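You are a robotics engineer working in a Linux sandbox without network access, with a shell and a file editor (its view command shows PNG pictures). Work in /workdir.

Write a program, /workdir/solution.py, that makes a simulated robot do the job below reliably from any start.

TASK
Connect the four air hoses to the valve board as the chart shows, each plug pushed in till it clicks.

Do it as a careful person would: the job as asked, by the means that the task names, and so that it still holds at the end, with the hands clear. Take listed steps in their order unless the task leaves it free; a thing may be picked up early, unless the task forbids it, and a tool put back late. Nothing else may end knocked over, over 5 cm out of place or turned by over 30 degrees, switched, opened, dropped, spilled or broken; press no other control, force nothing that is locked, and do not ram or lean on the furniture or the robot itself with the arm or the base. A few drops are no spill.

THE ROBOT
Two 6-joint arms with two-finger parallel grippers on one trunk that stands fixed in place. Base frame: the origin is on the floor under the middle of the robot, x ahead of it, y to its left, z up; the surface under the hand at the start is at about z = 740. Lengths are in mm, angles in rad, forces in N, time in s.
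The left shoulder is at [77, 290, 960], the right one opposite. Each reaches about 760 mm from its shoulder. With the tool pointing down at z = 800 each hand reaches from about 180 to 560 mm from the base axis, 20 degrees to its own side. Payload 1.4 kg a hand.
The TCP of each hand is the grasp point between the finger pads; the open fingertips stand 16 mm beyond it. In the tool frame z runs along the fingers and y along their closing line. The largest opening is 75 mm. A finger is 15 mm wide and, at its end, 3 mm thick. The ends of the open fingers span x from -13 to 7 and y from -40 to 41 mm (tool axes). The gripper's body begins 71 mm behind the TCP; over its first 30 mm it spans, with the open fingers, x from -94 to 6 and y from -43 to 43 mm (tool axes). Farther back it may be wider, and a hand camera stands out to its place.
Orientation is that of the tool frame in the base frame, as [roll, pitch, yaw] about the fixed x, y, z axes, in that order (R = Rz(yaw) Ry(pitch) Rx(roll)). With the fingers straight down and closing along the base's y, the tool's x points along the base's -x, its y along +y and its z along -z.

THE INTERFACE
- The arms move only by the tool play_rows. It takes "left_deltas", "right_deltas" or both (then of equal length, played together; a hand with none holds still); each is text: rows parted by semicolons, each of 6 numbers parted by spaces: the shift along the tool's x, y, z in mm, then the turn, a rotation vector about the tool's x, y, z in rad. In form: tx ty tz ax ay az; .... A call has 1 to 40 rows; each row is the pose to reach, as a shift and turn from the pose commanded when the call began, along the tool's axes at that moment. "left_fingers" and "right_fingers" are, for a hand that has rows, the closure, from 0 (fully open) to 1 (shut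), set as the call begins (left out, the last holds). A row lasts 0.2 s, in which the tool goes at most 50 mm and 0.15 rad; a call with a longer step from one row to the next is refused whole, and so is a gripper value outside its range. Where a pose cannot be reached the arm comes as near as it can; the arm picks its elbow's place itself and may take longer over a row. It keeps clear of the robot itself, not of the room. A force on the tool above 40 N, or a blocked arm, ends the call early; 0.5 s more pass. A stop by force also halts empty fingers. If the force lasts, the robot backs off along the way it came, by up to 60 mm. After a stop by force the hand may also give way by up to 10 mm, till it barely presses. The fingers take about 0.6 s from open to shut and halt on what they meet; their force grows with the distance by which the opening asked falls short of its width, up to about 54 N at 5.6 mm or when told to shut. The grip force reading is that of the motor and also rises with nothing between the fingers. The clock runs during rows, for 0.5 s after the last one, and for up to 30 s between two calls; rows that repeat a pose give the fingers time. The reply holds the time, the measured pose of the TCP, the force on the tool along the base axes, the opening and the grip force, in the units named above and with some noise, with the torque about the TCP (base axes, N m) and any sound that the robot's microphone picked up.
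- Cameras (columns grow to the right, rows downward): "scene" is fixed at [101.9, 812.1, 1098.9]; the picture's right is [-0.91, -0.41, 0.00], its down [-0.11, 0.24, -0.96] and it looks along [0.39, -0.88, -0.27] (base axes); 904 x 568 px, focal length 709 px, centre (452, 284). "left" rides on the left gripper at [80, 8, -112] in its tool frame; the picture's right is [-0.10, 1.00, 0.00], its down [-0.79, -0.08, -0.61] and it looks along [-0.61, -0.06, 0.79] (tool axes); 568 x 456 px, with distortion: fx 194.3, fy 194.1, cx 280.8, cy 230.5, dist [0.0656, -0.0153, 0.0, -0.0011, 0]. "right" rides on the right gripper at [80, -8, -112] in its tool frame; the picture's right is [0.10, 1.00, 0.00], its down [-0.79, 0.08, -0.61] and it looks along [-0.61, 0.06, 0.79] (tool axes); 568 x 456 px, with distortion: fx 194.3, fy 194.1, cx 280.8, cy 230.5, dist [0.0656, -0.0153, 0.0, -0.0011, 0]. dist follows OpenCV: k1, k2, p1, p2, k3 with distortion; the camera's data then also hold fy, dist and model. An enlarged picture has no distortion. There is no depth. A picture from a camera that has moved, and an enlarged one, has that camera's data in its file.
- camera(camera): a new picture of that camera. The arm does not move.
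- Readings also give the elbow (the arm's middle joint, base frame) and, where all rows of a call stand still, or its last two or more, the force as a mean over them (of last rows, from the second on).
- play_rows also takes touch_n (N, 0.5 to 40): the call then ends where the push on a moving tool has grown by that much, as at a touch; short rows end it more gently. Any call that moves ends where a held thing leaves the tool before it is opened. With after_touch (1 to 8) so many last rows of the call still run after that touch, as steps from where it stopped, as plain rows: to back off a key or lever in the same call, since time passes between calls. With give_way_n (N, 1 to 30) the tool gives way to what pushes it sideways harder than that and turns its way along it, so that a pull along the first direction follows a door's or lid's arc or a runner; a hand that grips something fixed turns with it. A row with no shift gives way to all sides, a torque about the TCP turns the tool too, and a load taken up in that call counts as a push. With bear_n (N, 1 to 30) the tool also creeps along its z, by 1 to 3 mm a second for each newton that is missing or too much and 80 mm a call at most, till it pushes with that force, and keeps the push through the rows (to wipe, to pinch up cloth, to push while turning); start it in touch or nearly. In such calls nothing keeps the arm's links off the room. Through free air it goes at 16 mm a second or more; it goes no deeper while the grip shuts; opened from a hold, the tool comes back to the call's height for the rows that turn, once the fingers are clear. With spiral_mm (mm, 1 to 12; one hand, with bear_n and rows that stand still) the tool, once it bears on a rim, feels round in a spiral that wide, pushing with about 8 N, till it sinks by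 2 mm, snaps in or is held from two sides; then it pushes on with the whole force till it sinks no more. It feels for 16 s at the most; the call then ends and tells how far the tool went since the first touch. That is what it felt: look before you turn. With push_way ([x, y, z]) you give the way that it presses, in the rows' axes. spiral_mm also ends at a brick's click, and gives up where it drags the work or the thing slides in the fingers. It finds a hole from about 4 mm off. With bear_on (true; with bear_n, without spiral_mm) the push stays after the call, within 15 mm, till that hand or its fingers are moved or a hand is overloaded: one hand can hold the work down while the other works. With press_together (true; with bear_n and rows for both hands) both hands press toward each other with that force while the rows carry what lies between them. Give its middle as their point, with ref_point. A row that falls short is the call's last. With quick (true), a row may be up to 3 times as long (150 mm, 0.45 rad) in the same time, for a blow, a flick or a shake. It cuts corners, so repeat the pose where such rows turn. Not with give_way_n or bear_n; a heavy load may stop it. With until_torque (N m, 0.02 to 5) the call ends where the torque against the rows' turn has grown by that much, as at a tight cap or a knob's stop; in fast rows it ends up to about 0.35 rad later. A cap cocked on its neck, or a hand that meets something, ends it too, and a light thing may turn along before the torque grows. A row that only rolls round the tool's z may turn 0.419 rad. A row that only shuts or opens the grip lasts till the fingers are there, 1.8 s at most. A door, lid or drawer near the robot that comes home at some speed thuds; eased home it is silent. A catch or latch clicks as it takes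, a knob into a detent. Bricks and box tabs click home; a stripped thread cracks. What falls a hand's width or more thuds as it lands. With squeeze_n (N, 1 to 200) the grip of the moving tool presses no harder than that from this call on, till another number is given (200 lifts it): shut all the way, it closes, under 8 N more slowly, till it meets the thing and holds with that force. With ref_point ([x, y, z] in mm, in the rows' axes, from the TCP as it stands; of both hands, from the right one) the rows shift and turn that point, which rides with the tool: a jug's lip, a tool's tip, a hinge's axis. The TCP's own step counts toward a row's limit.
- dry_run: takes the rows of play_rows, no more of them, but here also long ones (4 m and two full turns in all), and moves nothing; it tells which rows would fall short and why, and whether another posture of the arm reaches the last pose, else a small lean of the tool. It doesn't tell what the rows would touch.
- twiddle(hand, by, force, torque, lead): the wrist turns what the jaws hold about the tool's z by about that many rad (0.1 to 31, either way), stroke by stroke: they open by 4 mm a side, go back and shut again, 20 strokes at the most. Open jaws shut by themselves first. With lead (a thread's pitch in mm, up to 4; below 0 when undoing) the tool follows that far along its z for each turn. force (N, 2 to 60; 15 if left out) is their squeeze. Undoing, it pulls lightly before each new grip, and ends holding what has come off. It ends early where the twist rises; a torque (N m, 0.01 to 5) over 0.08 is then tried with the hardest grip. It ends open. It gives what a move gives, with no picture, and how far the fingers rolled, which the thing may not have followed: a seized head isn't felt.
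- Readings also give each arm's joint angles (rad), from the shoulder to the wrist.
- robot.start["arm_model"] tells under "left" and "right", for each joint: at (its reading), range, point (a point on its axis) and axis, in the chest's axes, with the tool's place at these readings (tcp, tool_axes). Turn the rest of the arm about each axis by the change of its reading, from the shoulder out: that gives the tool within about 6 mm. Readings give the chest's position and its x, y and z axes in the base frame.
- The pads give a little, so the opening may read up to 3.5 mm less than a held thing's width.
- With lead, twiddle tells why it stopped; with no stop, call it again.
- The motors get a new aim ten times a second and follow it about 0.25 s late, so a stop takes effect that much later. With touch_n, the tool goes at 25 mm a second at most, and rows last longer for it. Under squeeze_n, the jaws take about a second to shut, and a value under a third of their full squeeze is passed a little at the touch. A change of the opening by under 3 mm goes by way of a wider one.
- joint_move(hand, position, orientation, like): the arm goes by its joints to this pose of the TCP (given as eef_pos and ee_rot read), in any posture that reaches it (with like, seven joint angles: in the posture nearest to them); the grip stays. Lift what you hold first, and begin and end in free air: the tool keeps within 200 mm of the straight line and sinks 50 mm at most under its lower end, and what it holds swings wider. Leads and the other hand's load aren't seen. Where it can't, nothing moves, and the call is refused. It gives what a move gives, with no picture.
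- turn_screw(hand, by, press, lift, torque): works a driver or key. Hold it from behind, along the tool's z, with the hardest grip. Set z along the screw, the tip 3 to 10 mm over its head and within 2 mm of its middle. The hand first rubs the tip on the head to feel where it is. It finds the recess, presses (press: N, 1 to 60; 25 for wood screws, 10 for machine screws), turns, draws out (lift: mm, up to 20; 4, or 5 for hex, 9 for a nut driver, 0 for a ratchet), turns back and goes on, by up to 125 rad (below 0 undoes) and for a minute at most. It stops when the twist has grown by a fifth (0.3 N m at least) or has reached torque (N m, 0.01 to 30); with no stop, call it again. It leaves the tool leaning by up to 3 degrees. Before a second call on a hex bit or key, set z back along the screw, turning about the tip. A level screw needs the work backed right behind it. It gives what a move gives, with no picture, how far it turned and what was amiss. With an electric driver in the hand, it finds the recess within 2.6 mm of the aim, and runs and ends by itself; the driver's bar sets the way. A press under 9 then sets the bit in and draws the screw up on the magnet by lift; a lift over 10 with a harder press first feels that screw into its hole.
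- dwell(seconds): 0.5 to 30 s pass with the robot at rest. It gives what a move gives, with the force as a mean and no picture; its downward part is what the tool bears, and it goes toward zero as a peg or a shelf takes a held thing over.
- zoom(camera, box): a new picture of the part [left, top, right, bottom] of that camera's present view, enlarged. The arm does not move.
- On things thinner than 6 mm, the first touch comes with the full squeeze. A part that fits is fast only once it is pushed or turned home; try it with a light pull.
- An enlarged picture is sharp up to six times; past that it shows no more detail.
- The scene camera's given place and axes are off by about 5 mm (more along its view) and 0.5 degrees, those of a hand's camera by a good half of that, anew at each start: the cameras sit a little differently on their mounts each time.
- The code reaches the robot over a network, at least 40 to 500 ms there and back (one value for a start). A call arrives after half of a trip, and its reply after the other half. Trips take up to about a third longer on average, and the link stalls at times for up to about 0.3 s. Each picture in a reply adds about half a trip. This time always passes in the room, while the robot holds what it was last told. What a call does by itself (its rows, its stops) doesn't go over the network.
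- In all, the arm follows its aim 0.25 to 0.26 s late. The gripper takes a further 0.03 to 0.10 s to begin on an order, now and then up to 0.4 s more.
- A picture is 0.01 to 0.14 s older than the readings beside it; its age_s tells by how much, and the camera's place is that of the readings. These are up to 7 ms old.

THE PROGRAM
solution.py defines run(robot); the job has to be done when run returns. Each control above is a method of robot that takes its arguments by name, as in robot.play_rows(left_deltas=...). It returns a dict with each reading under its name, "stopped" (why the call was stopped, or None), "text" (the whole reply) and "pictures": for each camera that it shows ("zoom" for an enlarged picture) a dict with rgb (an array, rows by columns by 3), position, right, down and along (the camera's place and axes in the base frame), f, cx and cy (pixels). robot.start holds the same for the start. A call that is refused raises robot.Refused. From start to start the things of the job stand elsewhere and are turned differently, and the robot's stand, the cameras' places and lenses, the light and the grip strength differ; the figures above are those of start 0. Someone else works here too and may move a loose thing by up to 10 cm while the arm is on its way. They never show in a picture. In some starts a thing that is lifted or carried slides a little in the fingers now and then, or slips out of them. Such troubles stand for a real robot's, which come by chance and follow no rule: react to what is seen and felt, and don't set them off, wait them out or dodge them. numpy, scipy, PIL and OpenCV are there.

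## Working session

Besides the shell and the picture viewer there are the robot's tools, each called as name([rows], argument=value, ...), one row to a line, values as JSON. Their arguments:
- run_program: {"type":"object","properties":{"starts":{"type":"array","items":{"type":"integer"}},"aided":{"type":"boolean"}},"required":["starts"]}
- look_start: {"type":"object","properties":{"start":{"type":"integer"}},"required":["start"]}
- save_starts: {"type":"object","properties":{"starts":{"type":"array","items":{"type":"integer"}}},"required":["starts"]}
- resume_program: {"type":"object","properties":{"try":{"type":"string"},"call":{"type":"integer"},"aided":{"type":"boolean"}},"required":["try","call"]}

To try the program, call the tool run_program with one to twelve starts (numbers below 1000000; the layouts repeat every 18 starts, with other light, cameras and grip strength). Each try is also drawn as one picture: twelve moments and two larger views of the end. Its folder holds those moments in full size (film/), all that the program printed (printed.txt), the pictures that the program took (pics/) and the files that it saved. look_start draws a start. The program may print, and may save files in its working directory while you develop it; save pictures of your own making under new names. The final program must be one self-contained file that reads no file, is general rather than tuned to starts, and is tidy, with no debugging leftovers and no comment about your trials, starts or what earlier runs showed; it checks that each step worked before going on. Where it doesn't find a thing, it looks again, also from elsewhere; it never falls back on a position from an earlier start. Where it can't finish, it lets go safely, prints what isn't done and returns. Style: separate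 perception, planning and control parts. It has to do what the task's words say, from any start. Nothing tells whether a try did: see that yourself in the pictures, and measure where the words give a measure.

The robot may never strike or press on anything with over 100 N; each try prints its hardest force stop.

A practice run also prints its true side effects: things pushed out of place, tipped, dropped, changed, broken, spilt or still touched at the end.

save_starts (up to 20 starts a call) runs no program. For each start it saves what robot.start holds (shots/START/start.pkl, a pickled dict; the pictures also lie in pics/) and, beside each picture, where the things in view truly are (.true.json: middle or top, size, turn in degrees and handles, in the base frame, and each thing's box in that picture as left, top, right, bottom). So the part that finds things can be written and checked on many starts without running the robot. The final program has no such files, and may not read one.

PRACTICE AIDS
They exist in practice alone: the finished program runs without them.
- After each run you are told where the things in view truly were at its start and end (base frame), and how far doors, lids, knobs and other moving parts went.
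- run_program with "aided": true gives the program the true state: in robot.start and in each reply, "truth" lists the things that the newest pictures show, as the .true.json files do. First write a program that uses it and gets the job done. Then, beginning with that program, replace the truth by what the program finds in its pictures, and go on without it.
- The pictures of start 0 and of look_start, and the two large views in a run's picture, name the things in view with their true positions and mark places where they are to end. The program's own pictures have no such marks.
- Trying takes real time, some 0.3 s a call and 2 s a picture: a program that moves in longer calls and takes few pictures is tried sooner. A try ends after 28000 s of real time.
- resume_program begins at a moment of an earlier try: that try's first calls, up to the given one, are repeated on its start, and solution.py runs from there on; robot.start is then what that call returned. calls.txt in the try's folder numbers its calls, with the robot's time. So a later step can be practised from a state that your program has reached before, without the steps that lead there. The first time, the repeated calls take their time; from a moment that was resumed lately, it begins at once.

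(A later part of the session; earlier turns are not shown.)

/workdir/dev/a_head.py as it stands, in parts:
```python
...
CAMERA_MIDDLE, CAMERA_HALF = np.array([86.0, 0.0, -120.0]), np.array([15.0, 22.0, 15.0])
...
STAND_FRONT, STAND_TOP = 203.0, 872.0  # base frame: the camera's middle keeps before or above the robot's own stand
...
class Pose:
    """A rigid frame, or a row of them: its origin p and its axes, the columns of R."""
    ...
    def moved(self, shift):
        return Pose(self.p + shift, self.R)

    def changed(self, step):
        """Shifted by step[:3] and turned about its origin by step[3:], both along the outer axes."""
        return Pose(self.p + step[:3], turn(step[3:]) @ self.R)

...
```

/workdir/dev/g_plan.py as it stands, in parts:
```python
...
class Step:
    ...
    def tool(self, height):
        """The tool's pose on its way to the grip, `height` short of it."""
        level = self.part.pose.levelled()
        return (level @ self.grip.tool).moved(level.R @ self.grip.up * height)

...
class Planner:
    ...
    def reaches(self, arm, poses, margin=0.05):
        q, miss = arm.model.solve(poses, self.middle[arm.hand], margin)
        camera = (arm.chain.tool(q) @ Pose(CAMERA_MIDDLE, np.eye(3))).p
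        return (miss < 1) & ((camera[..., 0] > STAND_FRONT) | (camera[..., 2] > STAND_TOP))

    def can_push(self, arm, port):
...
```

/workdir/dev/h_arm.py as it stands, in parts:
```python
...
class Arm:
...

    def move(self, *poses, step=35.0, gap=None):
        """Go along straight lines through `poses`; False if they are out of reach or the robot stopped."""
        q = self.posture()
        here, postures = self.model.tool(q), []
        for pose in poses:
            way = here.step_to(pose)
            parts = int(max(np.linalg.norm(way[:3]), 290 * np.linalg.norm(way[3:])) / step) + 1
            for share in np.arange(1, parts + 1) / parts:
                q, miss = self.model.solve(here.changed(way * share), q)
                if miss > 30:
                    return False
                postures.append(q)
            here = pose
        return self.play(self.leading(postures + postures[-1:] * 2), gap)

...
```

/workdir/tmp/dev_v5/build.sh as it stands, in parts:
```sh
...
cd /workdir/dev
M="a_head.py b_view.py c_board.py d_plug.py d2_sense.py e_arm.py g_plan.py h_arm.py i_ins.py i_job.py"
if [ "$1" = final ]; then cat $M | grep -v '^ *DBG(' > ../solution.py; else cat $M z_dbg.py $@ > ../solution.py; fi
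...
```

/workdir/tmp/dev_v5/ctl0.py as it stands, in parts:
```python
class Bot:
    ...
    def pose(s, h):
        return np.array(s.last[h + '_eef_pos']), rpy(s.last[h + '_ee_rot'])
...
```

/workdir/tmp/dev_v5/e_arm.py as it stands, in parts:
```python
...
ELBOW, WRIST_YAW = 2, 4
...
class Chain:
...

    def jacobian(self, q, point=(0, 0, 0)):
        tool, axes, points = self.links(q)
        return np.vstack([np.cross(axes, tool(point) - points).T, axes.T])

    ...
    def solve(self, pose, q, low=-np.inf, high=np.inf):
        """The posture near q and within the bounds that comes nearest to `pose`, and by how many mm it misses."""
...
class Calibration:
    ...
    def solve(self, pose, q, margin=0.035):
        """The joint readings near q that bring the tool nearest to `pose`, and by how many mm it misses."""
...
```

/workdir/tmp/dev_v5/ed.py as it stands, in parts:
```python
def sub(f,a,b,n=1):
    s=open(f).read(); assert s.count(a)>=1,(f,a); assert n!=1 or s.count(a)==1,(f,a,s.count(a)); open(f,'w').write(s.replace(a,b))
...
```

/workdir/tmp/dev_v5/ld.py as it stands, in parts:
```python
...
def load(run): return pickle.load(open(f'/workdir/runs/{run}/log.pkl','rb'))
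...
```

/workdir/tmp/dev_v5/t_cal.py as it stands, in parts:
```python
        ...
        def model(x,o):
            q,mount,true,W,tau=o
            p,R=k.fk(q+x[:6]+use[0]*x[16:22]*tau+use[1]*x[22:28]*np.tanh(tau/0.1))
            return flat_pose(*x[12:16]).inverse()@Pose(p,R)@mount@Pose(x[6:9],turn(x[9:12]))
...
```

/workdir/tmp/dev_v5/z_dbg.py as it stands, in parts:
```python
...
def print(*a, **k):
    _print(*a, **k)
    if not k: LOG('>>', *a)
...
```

View /workdir/tmp/m.png

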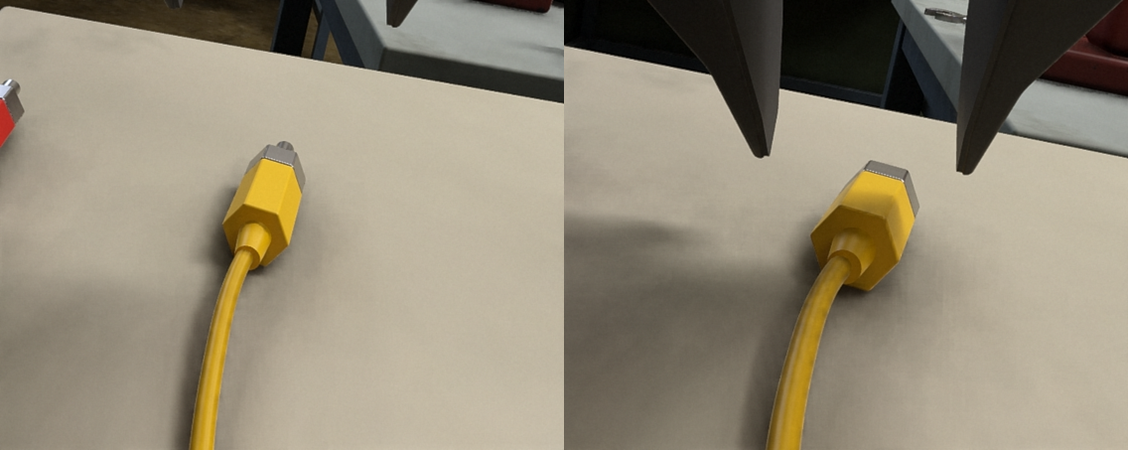

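```bash
cd /workdir/dev && grep -h -E "meet the robot|out of reach" ../runs/02[5-8]_*/dbg.txt | cut -c1-200 | sort | uniq -c | sort -rn | head -30; grep -l -E "meet the robot|out of reach" ../runs/02[5-8]_*/dbg.txt; python3 - <<'E'
import pickle,numpy as np,glob
from scipy.spatial.transform import Rotation as R
np.set_printoptions(precision=2,suppress=True,linewidth=200)
for f in sorted(glob.glob('/workdir/runs/02[5-8]_*/dbg.txt')):
    ids=[int(l.split()[0]) for l in open(f) if 'out of reach' in l or 'passed its limit' in l]
    if not ids: continue
    L=pickle.load(open(f.replace('dbg.txt','log.pkl'),'rb'))
    for i in ids:
        n,kw,r=L[i]; h='left' if 'left_deltas' in kw else 'right'
        p=np.array(r[h+'_eef_pos']); M=R.from_euler('xyz',r[h+'_ee_rot']).as_matrix()
        print(f.split('/')[3],i,h,'tcp',p,'cam',p+M@[86,0,-120],'q',np.array(r[h+'_joint angles']),'STOP' if r['stopped'] else '')
E
```

```text
      1 816   TEXT left hand out of reach, approached as far as the arm can: row 2 (row 2: the arm would meet the other arm; short by 4.0 mm and 0.0 rad) | hardest press of base, trunk or arm so far: 34 N
      1 814   TEXT left hand out of reach, approached as far as the arm can: row 6 (row 6: the arm would meet the other arm; short by 5.0 mm and 0.0 rad) | hardest press of base, trunk or arm so far: 34 N
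      1 808   TEXT left hand out of reach, approached as far as the arm can: row 1 (row 1: the arm would meet the other arm; short by 5.0 mm and 0.035 rad) | hardest press of base, trunk or arm so far: 34 N
      1 806   TEXT left hand out of reach, approached as far as the arm can: row 12 (row 12: the arm would meet the other arm; short by 12.0 mm and 0.105 rad) | hardest press of base, trunk or arm so far: 34 
      1 800   TEXT left hand out of reach, approached as far as the arm can: row 1 (row 1: the arm would meet the other arm; short by 6.0 mm and 0.0 rad) | hardest press of base, trunk or arm so far: 34 N
      1 798   TEXT left hand out of reach, approached as far as the arm can: row 7 (row 7: the arm would meet the other arm; short by 35.0 mm and 0.017 rad) | hardest press of base, trunk or arm so far: 34 N
      1 790   TEXT left hand out of reach, approached as far as the arm can: row 1 (row 1: the arm would meet the other arm; short by 5.0 mm and 0.07 rad) | the right forearm leant on something, up to 11 N
      1 784   TEXT left hand out of reach, approached as far as the arm can: row 2 (row 2: the arm would meet the other arm; short by 29.0 mm and 0.017 rad)
      1 782   TEXT left hand out of reach, approached as far as the arm can: row 6 (row 6: the arm would meet the other arm; short by 34.0 mm and 0.0 rad)
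      1 776   TEXT left hand out of reach, approached as far as the arm can: row 2 (row 2: the arm would meet the other arm; short by 14.0 mm and 0.105 rad)
      1 768   TEXT left hand out of reach, approached as far as the arm can: row 1 (row 1: the arm would meet the other arm; short by 3.0 mm and 0.0 rad)
      1 766   TEXT left hand out of reach, approached as far as the arm can: row 5 (row 5: the arm would meet the other arm; short by 4.0 mm and 0.0 rad)
      1 760   TEXT left hand out of reach, approached as far as the arm can: row 1 (row 1: the arm would meet the other arm; short by 9.0 mm and 0.07 rad)
      1 758   TEXT left hand out of reach, approached as far as the arm can: row 13 (row 13: the arm would meet the other arm; short by 8.0 mm and 0.087 rad) | the right forearm leant on something, up to 9 N
      1 752   TEXT left hand out of reach, approached as far as the arm can: row 2 (row 2: the arm would meet the other arm; short by 31.0 mm and 0.017 rad)
      1 750   TEXT left hand out of reach, approached as far as the arm can: row 6 (row 6: the arm would meet the other arm; short by 34.0 mm and 0.0 rad)
      1 744   TEXT left hand out of reach, approached as far as the arm can: row 1 (row 1: the arm would meet the other arm; short by 8.0 mm and 0.07 rad)
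      1 742   TEXT left hand out of reach, approached as far as the arm can: row 13 (row 13: the arm would meet the other arm; short by 8.0 mm and 0.087 rad) | the right forearm leant on something, up to 12 N
      1 737   TEXT left hand out of reach, approached as far as the arm can: row 2 (row 2: the arm would meet the other arm; short by 34.0 mm and 0.017 rad)
      1 735   TEXT left hand out of reach, approached as far as the arm can: row 5 (row 5: the arm would meet the other arm; short by 4.0 mm and 0.0 rad)
      1 729   TEXT left hand out of reach, approached as far as the arm can: row 3 (row 3: the arm would meet the other arm; short by 11.0 mm and 0.087 rad)
      1 721   TEXT left hand out of reach, approached as far as the arm can: row 1 (row 1: the arm would meet the other arm; short by 5.0 mm and 0.0 rad)
      1 719   TEXT left hand out of reach, approached as far as the arm can: row 5 (row 5: the arm would meet the other arm; short by 4.0 mm and 0.0 rad)
      1 713   TEXT left hand out of reach, approached as far as the arm can: row 3 (row 3: the arm would meet the other arm; short by 10.0 mm and 0.087 rad)
      1 707   TEXT left hand out of reach, approached as far as the arm can: row 2 (row 2: the arm would meet the other arm; short by 15.0 mm and 0.0 rad)
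      1 705   TEXT left hand out of reach, approached as far as the arm can: row 5 (row 5: the arm would meet the other arm; short by 9.0 mm and 0.0 rad)
      1 700   TEXT right hand out of reach, approached as far as the arm can: row 18 (row 18: the arm would meet the robot's body; short by 3.0 mm and 0.105 rad)
      1 699   TEXT left hand out of reach, approached as far as the arm can: row 1 (row 1: the arm would meet the other arm; short by 9.0 mm and 0.07 rad)
      1 697   TEXT left hand out of reach, approached as far as the arm can: row 11 (row 11: the arm would meet the other arm; short by 5.0 mm and 0.052 rad) | the right forearm leant on something, up to 9 N
      1 691   TEXT left hand out of reach, approached as far as the arm can: row 1 (row 1: the arm would meet the other arm; short by 5.0 mm and 0.0 rad)
../runs/025_start60/dbg.txt
../runs/027_start68/dbg.txt
../runs/028_start125/dbg.txt
025_start57 377 left tcp [296.3 -27.1 760.5] cam [293.56 115.25 799.57] q [ 0.83  0.56  0.    2.2  -0.17  1.15 -0.61] STOP
025_start57 442 left tcp [269.1 274.5 758.8] cam [250.62 137.62 810.93] q [0.4  0.26 0.   2.61 0.37 2.15 1.93] STOP
025_start60 498 right tcp [355.5 233.7 802.8] cam [329.23 101.42 862.86] q [ 1.04  1.39  0.    0.33  0.92  1.4  -0.29] 
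025_start60 501 left tcp [281.  320.6 981.3] cam [ 197.94  320.43 1103.35] q [-0.05 -0.01  0.    1.83  1.34  1.6  -0.09] 
025_start60 503 left tcp [281.9 296.8 981.1] cam [ 198.95  297.76 1103.22] q [ 0.04 -0.    0.    1.83  1.34  1.61 -0.02] 
025_start60 508 left tcp [287.4 306.  981.4] cam [ 201.68  296.72 1101.24] q [0.03 0.   0.   1.82 1.32 1.65 0.02] 
025_start60 510 left tcp [330.8 328.4 886.6] cam [319.34 216.17 981.83] q [-0.1   0.14  0.    2.04  0.99  1.83  1.28] 
025_start60 514 left tcp [331.2 327.7 893.1] cam [320.33 215.49 988.42] q [-0.09  0.13  0.    2.02  1.02  1.83  1.28] 
025_start60 517 left tcp [279.  326.6 980.9] cam [ 196.31  325.83 1103.2 ] q [-0.07 -0.01  0.    1.84  1.34  1.6  -0.11] 
025_start60 519 left tcp [280.5 296.5 980.3] cam [ 198.03  296.19 1102.75] q [ 0.04 -0.    0.    1.83  1.34  1.61 -0.01] 
025_start60 524 left tcp [281.  296.4 980.5] cam [ 198.29  295.44 1102.79] q [ 0.04 -0.    0.    1.83  1.34  1.61  0.  ] 
025_start60 526 left tcp [330.6 324.8 898.8] cam [ 314.14  221.05 1002.53] q [-0.09  0.25  0.    1.87  1.15  1.8   1.09] 
025_start60 530 left tcp [330.5 324.2 898.9] cam [ 314.75  220.39 1002.69] q [-0.09  0.25  0.    1.87  1.16  1.8   1.1 ] 
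025_start60 533 left tcp [277.9 329.5 981.1] cam [ 195.43  329.44 1103.55] q [-0.08 -0.01  0.    1.84  1.34  1.61 -0.13] 
025_start60 535 left tcp [280.6 297.7 980.9] cam [ 197.39  298.43 1102.85] q [ 0.04 -0.01  0.    1.84  1.34  1.61 -0.02] 
025_start60 540 left tcp [281.3 297.4 980.8] cam [ 198.33  297.37 1102.91] q [ 0.04 -0.    0.    1.83  1.34  1.61 -0.01] 
025_start60 541 left tcp [358.8 322.8 886.1] cam [284.25 417.25 971.64] q [-0.05 -0.04  0.    2.26  0.6   1.38 -1.1 ] STOP
025_start60 547 left tcp [285.2 253.2 983.5] cam [ 199.11  252.58 1103.43] q [0.2  0.01 0.   1.8  1.33 1.6  0.16] 
025_start60 549 left tcp [285.  224.2 981.9] cam [ 199.73  223.95 1102.42] q [0.3  0.04 0.   1.77 1.34 1.61 0.26] 
025_start60 555 left tcp [296.6 246.1 971.9] cam [ 206.11  259.25 1087.81] q [0.24 0.02 0.   1.84 1.25 1.61 0.05] 
025_start60 563 left tcp [280.4 255.  978.8] cam [ 197.93  254.36 1101.25] q [0.19 0.02 0.   1.82 1.34 1.6  0.15] 
025_start60 565 left tcp [282.2 222.6 978.8] cam [ 198.85  222.35 1100.66] q [0.31 0.05 0.   1.78 1.34 1.6  0.26] 
025_start60 573 left tcp [291.2 250.  955.2] cam [ 205.62  209.25 1068.39] q [0.22 0.02 0.   1.9  1.23 1.71 0.51] 
025_start60 579 left tcp [280.6 251.3 979.4] cam [ 197.51  249.3  1101.41] q [0.21 0.02 0.   1.81 1.34 1.61 0.17] 
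025_start60 581 left tcp [282.1 221.2 979.3] cam [ 198.75  220.41 1101.15] q [0.32 0.05 0.   1.78 1.34 1.6  0.27] 
025_start60 588 left tcp [286.8 239.2 947.4] cam [ 197.23  190.64 1054.24] q [ 0.29 -0.01  0.    1.96  1.18  1.77  0.62] 
025_start60 594 left tcp [280.1 249.6 978.9] cam [ 196.28  247.87 1100.42] q [0.22 0.01 0.   1.82 1.33 1.61 0.18] 
025_start60 596 left tcp [282.2 219.3 978.6] cam [ 199.08  217.81 1100.6 ] q [0.32 0.06 0.   1.78 1.34 1.61 0.28] 
025_start60 604 left tcp [286.7 241.  941.8] cam [ 195.39  188.28 1045.15] q [ 0.3  -0.03  0.    1.99  1.15  1.79  0.65] 
025_start60 610 left tcp [280.3 248.5 979.1] cam [ 197.09  246.54 1101.04] q [0.22 0.02 0.   1.81 1.34 1.61 0.19] 
025_start60 612 left tcp [281.7 217.4 979.4] cam [ 198.1   216.05 1101.08] q [0.33 0.06 0.   1.78 1.34 1.61 0.28] 
025_start60 620 left tcp [285.5 236.3 945. ] cam [ 198.18  186.71 1053.22] q [ 0.29 -0.    0.    1.96  1.18  1.76  0.64] 
025_start60 626 left tcp [281.3 245.8 980. ] cam [ 197.71  244.15 1101.68] q [0.23 0.02 0.   1.81 1.34 1.61 0.19] 
025_start60 628 left tcp [284.2 216.1 979.6] cam [ 200.59  215.   1101.28] q [0.33 0.07 0.   1.76 1.34 1.61 0.28] 
025_start60 641 left tcp [284.3 245.7 979.1] cam [ 201.33  245.09 1101.21] q [0.23 0.04 0.   1.8  1.34 1.6  0.18] 
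025_start60 643 left tcp [284.4 213.1 978.4] cam [ 201.05  212.73 1100.25] q [0.34 0.07 0.   1.76 1.34 1.6  0.29] 
025_start60 649 left tcp [306.5 270.3 879.9] cam [260.46 145.91 944.73] q [0.29 0.06 0.   2.18 0.97 2.07 1.43] 
025_start60 651 left tcp [306.8 269.5 879.8] cam [260.87 145.17 944.83] q [0.29 0.06 0.   2.18 0.96 2.07 1.43] 
025_start60 657 left tcp [281.5 244.4 979.9] cam [ 198.29  243.88 1101.85] q [0.23 0.03 0.   1.81 1.34 1.6  0.18] 
025_start60 659 left tcp [282.8 211.5 979.9] cam [ 198.71  211.05 1101.25] q [0.35 0.06 0.   1.76 1.34 1.6  0.29] 
025_start60 665 left tcp [300.6 251.7 908.1] cam [222.49 147.97 978.35] q [0.37 0.   0.   2.12 1.03 2.05 1.15] 
025_start60 667 left tcp [301.3 251.4 907.2] cam [224.56 146.03 976.51] q [0.37 0.   0.   2.12 1.02 2.06 1.16] 
025_start60 673 left tcp [282.5 244.2 979. ] cam [ 199.8   243.19 1101.29] q [0.23 0.03 0.   1.8  1.34 1.6  0.19] 
025_start60 675 left tcp [283.5 213.5 978.4] cam [ 200.28  212.5  1100.34] q [0.34 0.07 0.   1.77 1.34 1.6  0.29] 
025_start60 683 left tcp [288.6 233.2 945.9] cam [ 201.35  187.81 1056.01] q [0.32 0.04 0.   1.92 1.21 1.76 0.59] 
025_start60 689 left tcp [279.7 242.  979.2] cam [ 196.36  240.55 1101.05] q [0.24 0.02 0.   1.81 1.34 1.61 0.2 ] 
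025_start60 691 left tcp [282.1 213.5 978.9] cam [ 198.85  213.3  1100.83] q [0.34 0.06 0.   1.77 1.34 1.6  0.28] 
025_start60 697 left tcp [294.3 261.  894. ] cam [223.13 148.37 957.61] q [ 0.35 -0.1   0.    2.27  0.91  2.07  1.29] 
025_start60 699 left tcp [296.2 260.9 894. ] cam [227.09 146.63 956.94] q [ 0.35 -0.1   0.    2.27  0.9   2.08  1.32] 
025_start60 705 left tcp [283.7 243.4 978.7] cam [ 200.5   243.29 1100.66] q [0.24 0.04 0.   1.8  1.33 1.6  0.18] 
025_start60 707 left tcp [284.8 210.5 978.7] cam [ 201.43  210.14 1100.54] q [0.35 0.07 0.   1.76 1.34 1.6  0.29] 
025_start60 713 left tcp [293.  228.3 953.7] cam [ 207.81  183.58 1065.68] q [0.32 0.07 0.   1.86 1.25 1.75 0.6 ] 
025_start60 719 left tcp [281.6 240.3 979.1] cam [ 198.24  239.03 1100.94] q [0.25 0.03 0.   1.8  1.34 1.61 0.2 ] 
025_start60 721 left tcp [282.3 210.2 978.6] cam [ 199.04  210.01 1100.52] q [0.35 0.07 0.   1.76 1.34 1.61 0.29] 
025_start60 729 left tcp [289.7 231.1 946.4] cam [ 203.27  184.67 1056.72] q [0.32 0.05 0.   1.91 1.21 1.76 0.61] 
025_start60 735 left tcp [281.1 240.3 977.1] cam [ 199.6   240.36 1100.2 ] q [0.25 0.04 0.   1.8  1.34 1.6  0.19] 
025_start60 737 left tcp [282.5 206.6 978.5] cam [ 199.74  206.04 1100.76] q [0.36 0.08 0.   1.76 1.35 1.6  0.31] 
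025_start60 742 left tcp [300.8 264.4 887.6] cam [251.01 141.17 951.88] q [ 0.32 -0.05  0.    2.25  0.93  2.07  1.48] 
025_start60 744 left tcp [301.7 264.7 886.4] cam [255.17 139.88 950.05] q [ 0.32 -0.04  0.    2.25  0.93  2.07  1.51] 
025_start60 750 left tcp [280.9 236.5 979.1] cam [ 198.44  235.53 1101.55] q [0.26 0.04 0.   1.8  1.34 1.6  0.22] 
025_start60 752 left tcp [283.7 205.9 978.4] cam [ 200.35  205.23 1100.26] q [0.36 0.08 0.   1.76 1.34 1.6  0.31] 
025_start60 758 left tcp [298.2 268.7 878.2] cam [245.73 145.32 940.01] q [ 0.31 -0.07  0.    2.31  0.86  2.09  1.47] 
025_start60 760 left tcp [298.9 268.9 877.2] cam [248.77 144.35 938.6 ] q [ 0.31 -0.07  0.    2.32  0.85  2.09  1.5 ] 
025_start60 766 left tcp [282.4 239.  978.5] cam [ 200.27  238.52 1101.18] q [0.25 0.04 0.   1.8  1.34 1.6  0.2 ] 
025_start60 768 left tcp [284.4 209.4 978.1] cam [ 201.41  209.84 1100.2 ] q [0.35 0.08 0.   1.76 1.34 1.6  0.29] 
025_start60 776 left tcp [292.5 231.3 940.9] cam [ 202.49  176.57 1044.34] q [0.35 0.04 0.   1.93 1.18 1.83 0.67] 
025_start60 782 left tcp [281.5 235.8 979.3] cam [ 199.14  233.78 1101.81] q [0.26 0.04 0.   1.79 1.35 1.6  0.23] 
025_start60 784 left tcp [285.3 203.8 978.9] cam [ 201.22  202.59 1100.25] q [0.37 0.08 0.   1.75 1.34 1.6  0.33] 
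025_start60 790 left tcp [288.2 210.2 979.6] cam [ 202.89  204.62 1099.96] q [0.35 0.08 0.   1.75 1.34 1.63 0.33] 
025_start60 792 left tcp [425.4 210.2 926.5] cam [344.76 321.9  979.57] q [ 0.23  0.01  0.    2.13  0.4   1.35 -0.86] STOP
025_start60 798 left tcp [282.8 205.9 980.8] cam [ 199.22  204.04 1102.49] q [0.36 0.07 0.   1.75 1.35 1.6  0.33] 
025_start60 800 left tcp [286.1 178.2 978.7] cam [ 201.17  177.45 1099.46] q [0.45 0.12 0.   1.71 1.34 1.6  0.4 ] 
025_start60 806 left tcp [307.1 259.9 882.3] cam [244.52 139.36 940.17] q [0.37 0.04 0.   2.19 0.94 2.13 1.37] 
025_start60 808 left tcp [308.  259.5 882.5] cam [246.15 138.28 939.73] q [0.37 0.04 0.   2.19 0.94 2.13 1.39] 
025_start60 814 left tcp [283.  209.9 978.7] cam [ 199.8   209.96 1100.66] q [0.35 0.07 0.   1.76 1.34 1.6  0.3 ] 
025_start60 816 left tcp [286.1 176.6 978.6] cam [ 202.25  175.43 1100.11] q [0.45 0.13 0.   1.7  1.35 1.6  0.41] 
025_start60 858 left tcp [381.7 214.6 810.3] cam [244.18 207.38 863.52] q [0.38 0.22 0.   2.4  0.02 1.88 0.26] STOP
025_start60 879 left tcp [381.1 214.5 809.4] cam [243.22 204.76 861.26] q [0.38 0.21 0.   2.41 0.01 1.88 0.29] STOP
025_start60 900 left tcp [381.  213.1 809.6] cam [243.41 206.99 862.79] q [0.38 0.21 0.   2.4  0.01 1.88 0.26] STOP
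025_start60 923 left tcp [381.1 213.  811.4] cam [243.78 207.62 865.34] q [0.38 0.21 0.   2.39 0.03 1.87 0.25] STOP
026_start51 501 left tcp [451.  -29.8 801.4] cam [308.84 -38.13 840.35] q [0.79 0.75 0.   1.61 0.24 2.02 0.78] STOP
026_start78 322 left tcp [383.4  57.  874.8] cam [257.45  90.82 944.  ] q [0.62 0.3  0.   1.94 0.42 1.62 0.47] STOP
027_start68 700 right tcp [290.8 222.6 835.4] cam [179.65 132.97 872.93] q [1.21 0.87 0.   1.26 0.38 1.88 0.46] 
028_start120 366 right tcp [372.3 291.7 768.9] cam [358.48 146.92 794.25] q [ 1.06  1.42  0.    0.51  0.45  1.37 -0.42] STOP
028_start125 355 right tcp [298.7 173.8 824. ] cam [171.71 105.75 856.21] q [1.2  0.76 0.   1.51 0.27 2.02 0.57] 
028_start125 356 right tcp [299.1 174.6 824.7] cam [171.57 107.28 856.33] q [1.2  0.76 0.   1.52 0.27 2.02 0.58] 
```

```bash
cd /workdir/dev && python3 - <<'E'
import pickle,numpy as np,glob
from scipy.spatial.transform import Rotation as R
np.set_printoptions(precision=1,suppress=True,linewidth=200)
rows=[]
for f in sorted(glob.glob('/workdir/runs/02[6-8]_*/dbg.txt')):
    L=pickle.load(open(f.replace('dbg.txt','log.pkl'),'rb'))
    lines=open(f).read().splitlines()
    for k,l in enumerate(lines):
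        w=l.split()
        if w[1]=='STEP': h=w[2]; st=l
        if w[1]=='down':
            r=L[int(w[0])][2]; q=r[h+'_joint angles']
            out=[x for x in lines[k:] if x.split()[1]=='>>'][0]
            p=np.array(r[h+'_eef_pos']); M=R.from_euler('xyz',r[h+'_ee_rot']).as_matrix()
            rows.append((q[3],f.split('/')[3],h,l[:90],out[:70],p+M@[86,0,-120]))
print(len(rows))
for r in sorted(rows,key=lambda r:r[0])[:22]: print('%.2f'%r[0],*r[1:5])
print()
for r in sorted([r for r in rows if r[5][2]<875],key=lambda r:r[5][0])[:8]: print(r[5],r[1],r[2],r[4])
E
```

```text
440
0.54 028_start120 right 364   down [2.6 1.  1.1] [0.2 0.1 0. ] F [-5.7, -9.1, 3.9] gap 28.8 0.1 368 >> Setback: the fingers have no proper hold on the yellow hose.
0.68 026_start53 right 355   down [-0.5  4.   0.7] [ 0.4 -0.1  0.1] F [-2.3, -5.8, 2.4] gap 32.5 0.1 370 >> The yellow hose has clicked into L2.
0.69 026_start48 right 437   down [-0.6 -2.2  1.9] [-0.4  1.   0.1] F [-4.1, -9.7, 3.6] gap 29.0 0.2 451 >> The yellow hose has clicked into L2.
0.73 028_start125 right 351   down [-0.9 -0.5  0.5] [0.2 0.7 0.4] F [-4.7, -10.0, 5.8] gap 29.4 0.1 355 >> Setback: the yellow plug's way to L2 is barred.
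0.83 026_start59 right 327   down [ 0.5 -2.6 -1.3] [-0.5  0.4 -0.2] F [-1.3, -1.2, 5.5] gap 28.6 0.0 347 >> The yellow hose has clicked into L2.
0.84 027_start69 right 664   down [-2.4 -1.7 -0.8] [-1.   0.9 -0.3] F [2.1, -0.2, 9.5] gap 26.2 0.1 681 >> The yellow hose has clicked into L2.
0.85 026_start46 right 355   down [-0.7  0.6  0.1] [ 0.1 -0.  -0.1] F [0.3, -2.3, 5.9] gap 26.3 0.2 369 >> The yellow hose has clicked into L2.
0.86 026_start45 right 353   down [ 0.9  0.1 -0.6] [0.4 0.1 0.1] F [-0.2, 0.1, 4.1] gap 26.3 0.0 367 >> The yellow hose has clicked into L2.
0.86 028_start108 right 305   down [-3.6 -3.1 -0.4] [-1.2  0.9 -0.1] F [-0.1, -2.5, 9.9] gap 25.6 0.2 321 >> The yellow hose has clicked into L2.
0.90 028_start120 right 411   down [ 0.1 -2.3  1.5] [-0.9  1.  -0.4] F [1.9, -1.1, 11.1] gap 26.2 0.2 429 >> The yellow hose has clicked into L2.
0.90 028_start117 right 445   down [-3.9 -2.3 -1.3] [-1.   0.6  0.1] F [-0.2, -1.2, 9.4] gap 26.6 0.1 462 >> The yellow hose has clicked into L2.
0.92 027_start56 right 394   down [-2.9 -0.9 -0.5] [-0.3  0.3  0.2] F [0.1, -0.6, 5.6] gap 25.9 0.1 409 >> The yellow hose has clicked into L2.
0.93 027_start62 right 380   down [-1.5 -1.3  0.4] [-0.7  0.7 -0.4] F [2.5, 0.4, 11.1] gap 26.0 0.1 398 >> The yellow hose has clicked into L2.
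0.96 028_start113 right 328   down [-3.4 -0.6  1.9] [-0.4  0.1  0.4] F [-5.6, -10.5, 5.1] gap 26.2 0.3 342 >> The yellow hose has clicked into L2.
0.96 028_start118 right 340   down [-2.8  0.3 -0. ] [-0.1  0.2  0.1] F [-4.4, -9.2, 3.5] gap 26.3 0.1 355 >> The yellow hose has clicked into L2.
0.97 026_start51 right 560   down [-0.8  1.7 -0.5] [0.2 0.4 0. ] F [1.8, 0.8, 8.2] gap 26.3 0.0 576 >> The yellow hose has clicked into L2.
0.98 028_start121 right 332   down [-3.4 -3.1  0.2] [-1.5  1.   0. ] F [0.9, -1.7, 9.0] gap 25.9 0.1 348 >> The yellow hose has clicked into L2.
1.00 028_start111 right 319   down [-2.2 -0.5  0.1] [-0.2  0.4 -0.1] F [1.9, 0.2, 8.2] gap 26.0 0.0 335 >> The yellow hose has clicked into L2.
1.03 026_start49 right 301   down [-1.6 -2.8  0.2] [-1.1  0.9 -0. ] F [0.1, -4.2, 6.1] gap 26.4 0.0 318 >> The yellow hose has clicked into L2.
1.06 027_start96 right 530   down [-0.1 -1.8 -0.4] [-0.1  1.1  0.1] F [-5.7, -10.1, 6.9] gap 26.5 0.1 548 >> The yellow hose has clicked into L2.
1.07 028_start108 right 119   down [-1.6 -2.5 -0.2] [-0.2  0.8  0.2] F [-4.2, -5.5, 8.1] gap 25.6 0.1 137 >> The green hose has clicked into L1.
1.08 026_start78 right 1531   down [-3.5 -2.  -0.5] [-0.6  0.5  0.2] F [0.3, -2.1, 8.7] gap 26.6 0.4 1548 >> The yellow hose has clicked into L2.

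[212.8  25.9 852.1] 026_start78 left 69 >> The blue hose has been moved to make the job easier.
[212.9 152.9 853.6] 027_start96 left 228 >> The blue hose has been moved to make the job easier.
[224.4 213.1 850.6] 027_start70 left 300 >> The red hose has been moved to make the job easier.
[239.8  84.9 799.7] 027_start68 left 473 >> The blue hose has clicked into 1A.
[241.8 224.4 852. ] 027_start70 left 60 >> The red hose has been moved to make the job easier.
[242.1  51.  803.1] 027_start70 right 484 >> The yellow hose has clicked into L2.
[244.2  84.  797.1] 026_start78 left 1085 >> Setback: the red plug's way to 1B is barred.
[246.6 322.3 798.8] 028_start108 left 433 >> The red hose has clicked into 1B.
```

```bash
cd /workdir/dev && cat ed.py && grep -n "STAND_\|LEAST_ELBOW\|ELBOW" *.py | grep -v "^[prvxt][0-9_]" | head -20
```

```text
def sub(f,a,b,n=1):
    s=open(f).read(); assert s.count(a)>=1,(f,a); assert n!=1 or s.count(a)==1,(f,a,s.count(a)); open(f,'w').write(s.replace(a,b))
def between(f,a,b,new):
    s=open(f).read(); i=s.index(a); j=s.index(b,i); open(f,'w').write(s[:i]+new+s[j:])
a_head.py:64:STAND_FRONT, STAND_TOP = 203.0, 872.0  # base frame: the camera's middle keeps before or above the robot's own stand
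e_arm.py:5:ELBOW, WRIST_YAW = 2, 4
e_arm.py:6:LEAST_ELBOW = 0.52  # the robot doesn't stretch an arm much farther
e_arm.py:51:        low[ELBOW] = LEAST_ELBOW + margin
g_plan.py:206:        return (miss < 1) & ((camera[..., 0] > STAND_FRONT) | (camera[..., 2] > STAND_TOP))
```

```bash
cd /workdir/dev && rm -rf ../tmp/dev_v6 && cp -r . ../tmp/dev_v6 && python3 - <<'E'
exec(open('ed.py').read())
sub('e_arm.py',"LEAST_ELBOW = 0.52  # the robot doesn't stretch an arm much farther\n",
"LEAST_ELBOW = 0.52  # the robot doesn't stretch an arm much farther\nWORKING_ELBOW = 0.66  # a straighter arm is too stiff along its length for work on the table\n")
sub('g_plan.py',"""        camera = (arm.chain.tool(q) @ Pose(CAMERA_MIDDLE, np.eye(3))).p
        return (miss < 1) & ((camera[..., 0] > STAND_FRONT) | (camera[..., 2] > STAND_TOP))
""","""        return (miss < 1) & (q[..., ELBOW] > WORKING_ELBOW) & (np.minimum(*arm.chain.into_stand(q)) < 0)
""")
sub('e_arm.py',"""    def jacobian(self, q, point=(0, 0, 0)):
""","""    def into_stand(self, q):
        \"\"\"How far the hand's camera lies behind the front of the robot's own stand, and how far below its top.\"\"\"
        camera = (self.tool(q) @ Pose(CAMERA_MIDDLE, np.eye(3))).p
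        return STAND_FRONT - camera[..., 0], STAND_TOP - camera[..., 2]

    def jacobian(self, q, point=(0, 0, 0)):
""")
sub('h_arm.py',"""    def move(self, *poses, step=35.0, gap=None):
""","""    def solve_over_stand(self, pose, q):
        \"\"\"The posture for `pose`, raised if the camera would else meet the stand, and by how many mm it misses.\"\"\"
        q, miss = self.model.solve(pose, q)
        behind, below = self.chain.into_stand(q)
        rise = min(3 * (behind - 5), below + 15)
        return self.model.solve(pose.moved([0, 0, rise]), q) if rise > 0 else (q, miss)

    def move(self, *poses, step=35.0, gap=None):
""")
sub('h_arm.py',"q, miss = self.model.solve(here.changed(way * share), q)","q, miss = self.solve_over_stand(here.changed(way * share), q)")
E
./build.sh; cat pall.sh; cat p6.py; cat v9.py
```

```text
#!/bin/bash
# offline planner over a range of surveys, in parallel; prints only the choices that differ
n=$(( ($2-$1)/6+1 ))
for j in 0 1 2 3 4 5; do a=$(($1+j*n)); b=$((a+n-1)); [ $b -gt $2 ] && b=$2; [ $a -le $b ] && OMP_NUM_THREADS=1 DIFF=1 python3 p6.py $(seq $a $b) > ../tmp/o$j.txt 2>&1 & done; wait
cat ../tmp/o[0-5].txt | sed 's/grip \[[^]]*\]//g; s/gap [0-9]*//g; s/array//; s/[()]//g; s/\. / /g; s/  */ /g' | cut -c1-160; rm -f ../tmp/o[0-5].txt
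exec(open('/workdir/dev/ld.py').read())
exec('CH='+open('/workdir/dev/v11.py').read().split("CH=")[1].split("if __name__")[0])
V=pickle.load(open('/workdir/tmp/survey.pkl','rb'))
cache={}
def planner_for(run):
    if run not in cache:
        cache.clear()
        L=load(run); notes=pickle.load(open(f'/workdir/runs/{run}/notes.pkl','rb')); plan=[n for n in notes if n[1]=='plan'][0]
        class R: start=L[0][2]
        link=Link(R); arms=[Arm(link,h) for h in HANDS]
        for a in arms: a.model.values=plan[4][a.hand]
        cache[run]=Planner(arms,CH)
    return cache[run]
def txt(s):
    d=np.degrees
    return s and f"{s.arm.hand} {s.part.colour} {type(s.part).__name__} {s.part.pose.p[:2].round()} -> {PORT_NAMES[s.port] if s.port is not None else (s.place.p[:2].round(), int(d(s.place.heading)))} grip {d([s.grip.lean,s.grip.roll,s.grip.skew]).round()} gap {s.grip.gap:.0f} cost {s.cost:.1f}"
if __name__=='__main__':
  ids=[int(a) for a in sys.argv[1:]] or range(len(V))
  for k in ids:
    v=V[k]; P=planner_for(v['run']); P.seated=set(v['seated']); P.moves=list(v['moves']); t=table_of(v); t0=time.time(); s=P.next_step(t)
    o=(v['step'] or '').split(); old=' '.join(o[2:]).replace('array','').replace('np.float64','').replace('port False place','').replace('place None','')
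    if os.environ.get('DIFF') and s and v['step']:
        xy=np.array([float(x) for x in v['step'].split('[')[1].split(']')[0].split()])
        if np.linalg.norm(xy-s.part.pose.p)<12 and o[2]==s.arm.hand and (f'port {PORT_NAMES[s.port]}' if s.port is not None else 'port False') in v['step']: continue
    elif os.environ.get('DIFF') and not s and not v['step']: continue
    print(k,v['run'][4:],'%.1fs'%(time.time()-t0),txt(s),'   || ',old[:90].strip(),flush=True)
"""collects close looks and survey pictures with calibration and truth"""
exec(open('/workdir/dev/ld.py').read())
C=[];V=[]
for run in sys.argv[1:]:
    L=load(run); notes=pickle.load(open(f'/workdir/runs/{run}/notes.pkl','rb')); st=L[0][2]
    y0={11:-50,16:-50,12:50,17:50}.get(int(run.split('start')[1])%18,0)
    plans=[n for n in notes if n[1]=='plan']; cal={}
    for h in HANDS: cal[h]=Calibration(Chain(st,h),read_pose(st,h).inverse()@camera_pose(st['pictures'][h])); cal[h].values=plans[0][4][h]
    def view(c):
        h=L[c][1]['camera']; last=[x[2] for x in L[:c+1] if h+'_eef_pos' in x[2]][-1]; p=L[c][2]['pictures']['zoom']
        q=cal[h].chain.solve(camera_pose(p)@cal[h].mount.inverse(),np.array(last[h+'_joint angles'])[JOINTS])[0]; K=cal[h].camera(q)
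        tr=[(o['name'].split()[0],np.array(o['centre'])-[475,y0,740],o['tilt']) for o in L[c][2].get('truth',[]) if 'plug' in o['name']]
        return dict(run=run,c=c,hand=h,rgb=p['rgb'],f=p['f'],cen=(p['cx'],p['cy']),cam=(K.p,K.R),tint=plans[0][5][h],truth=tr)
    steps={int(l.split()[0]):l for l in open(f'/workdir/runs/{run}/dbg.txt') if ' STEP ' in l}
    for n in plans[:24]:
        c=n[0]; ids=[]; i=c
        while len(ids)<4: 
            if L[i][0]=='zoom': ids.append(i)
            i-=1
        V.append(dict(run=run,c=c,views=[view(i) for i in ids[::-1]],plugs=n[2],seated=n[3],moves=n[7],step=steps.get(c)))
pickle.dump(V,open('/workdir/tmp/survey.pkl','wb')); print({v['run']:k for k,v in reversed(list(enumerate(V)))},len(V))
```

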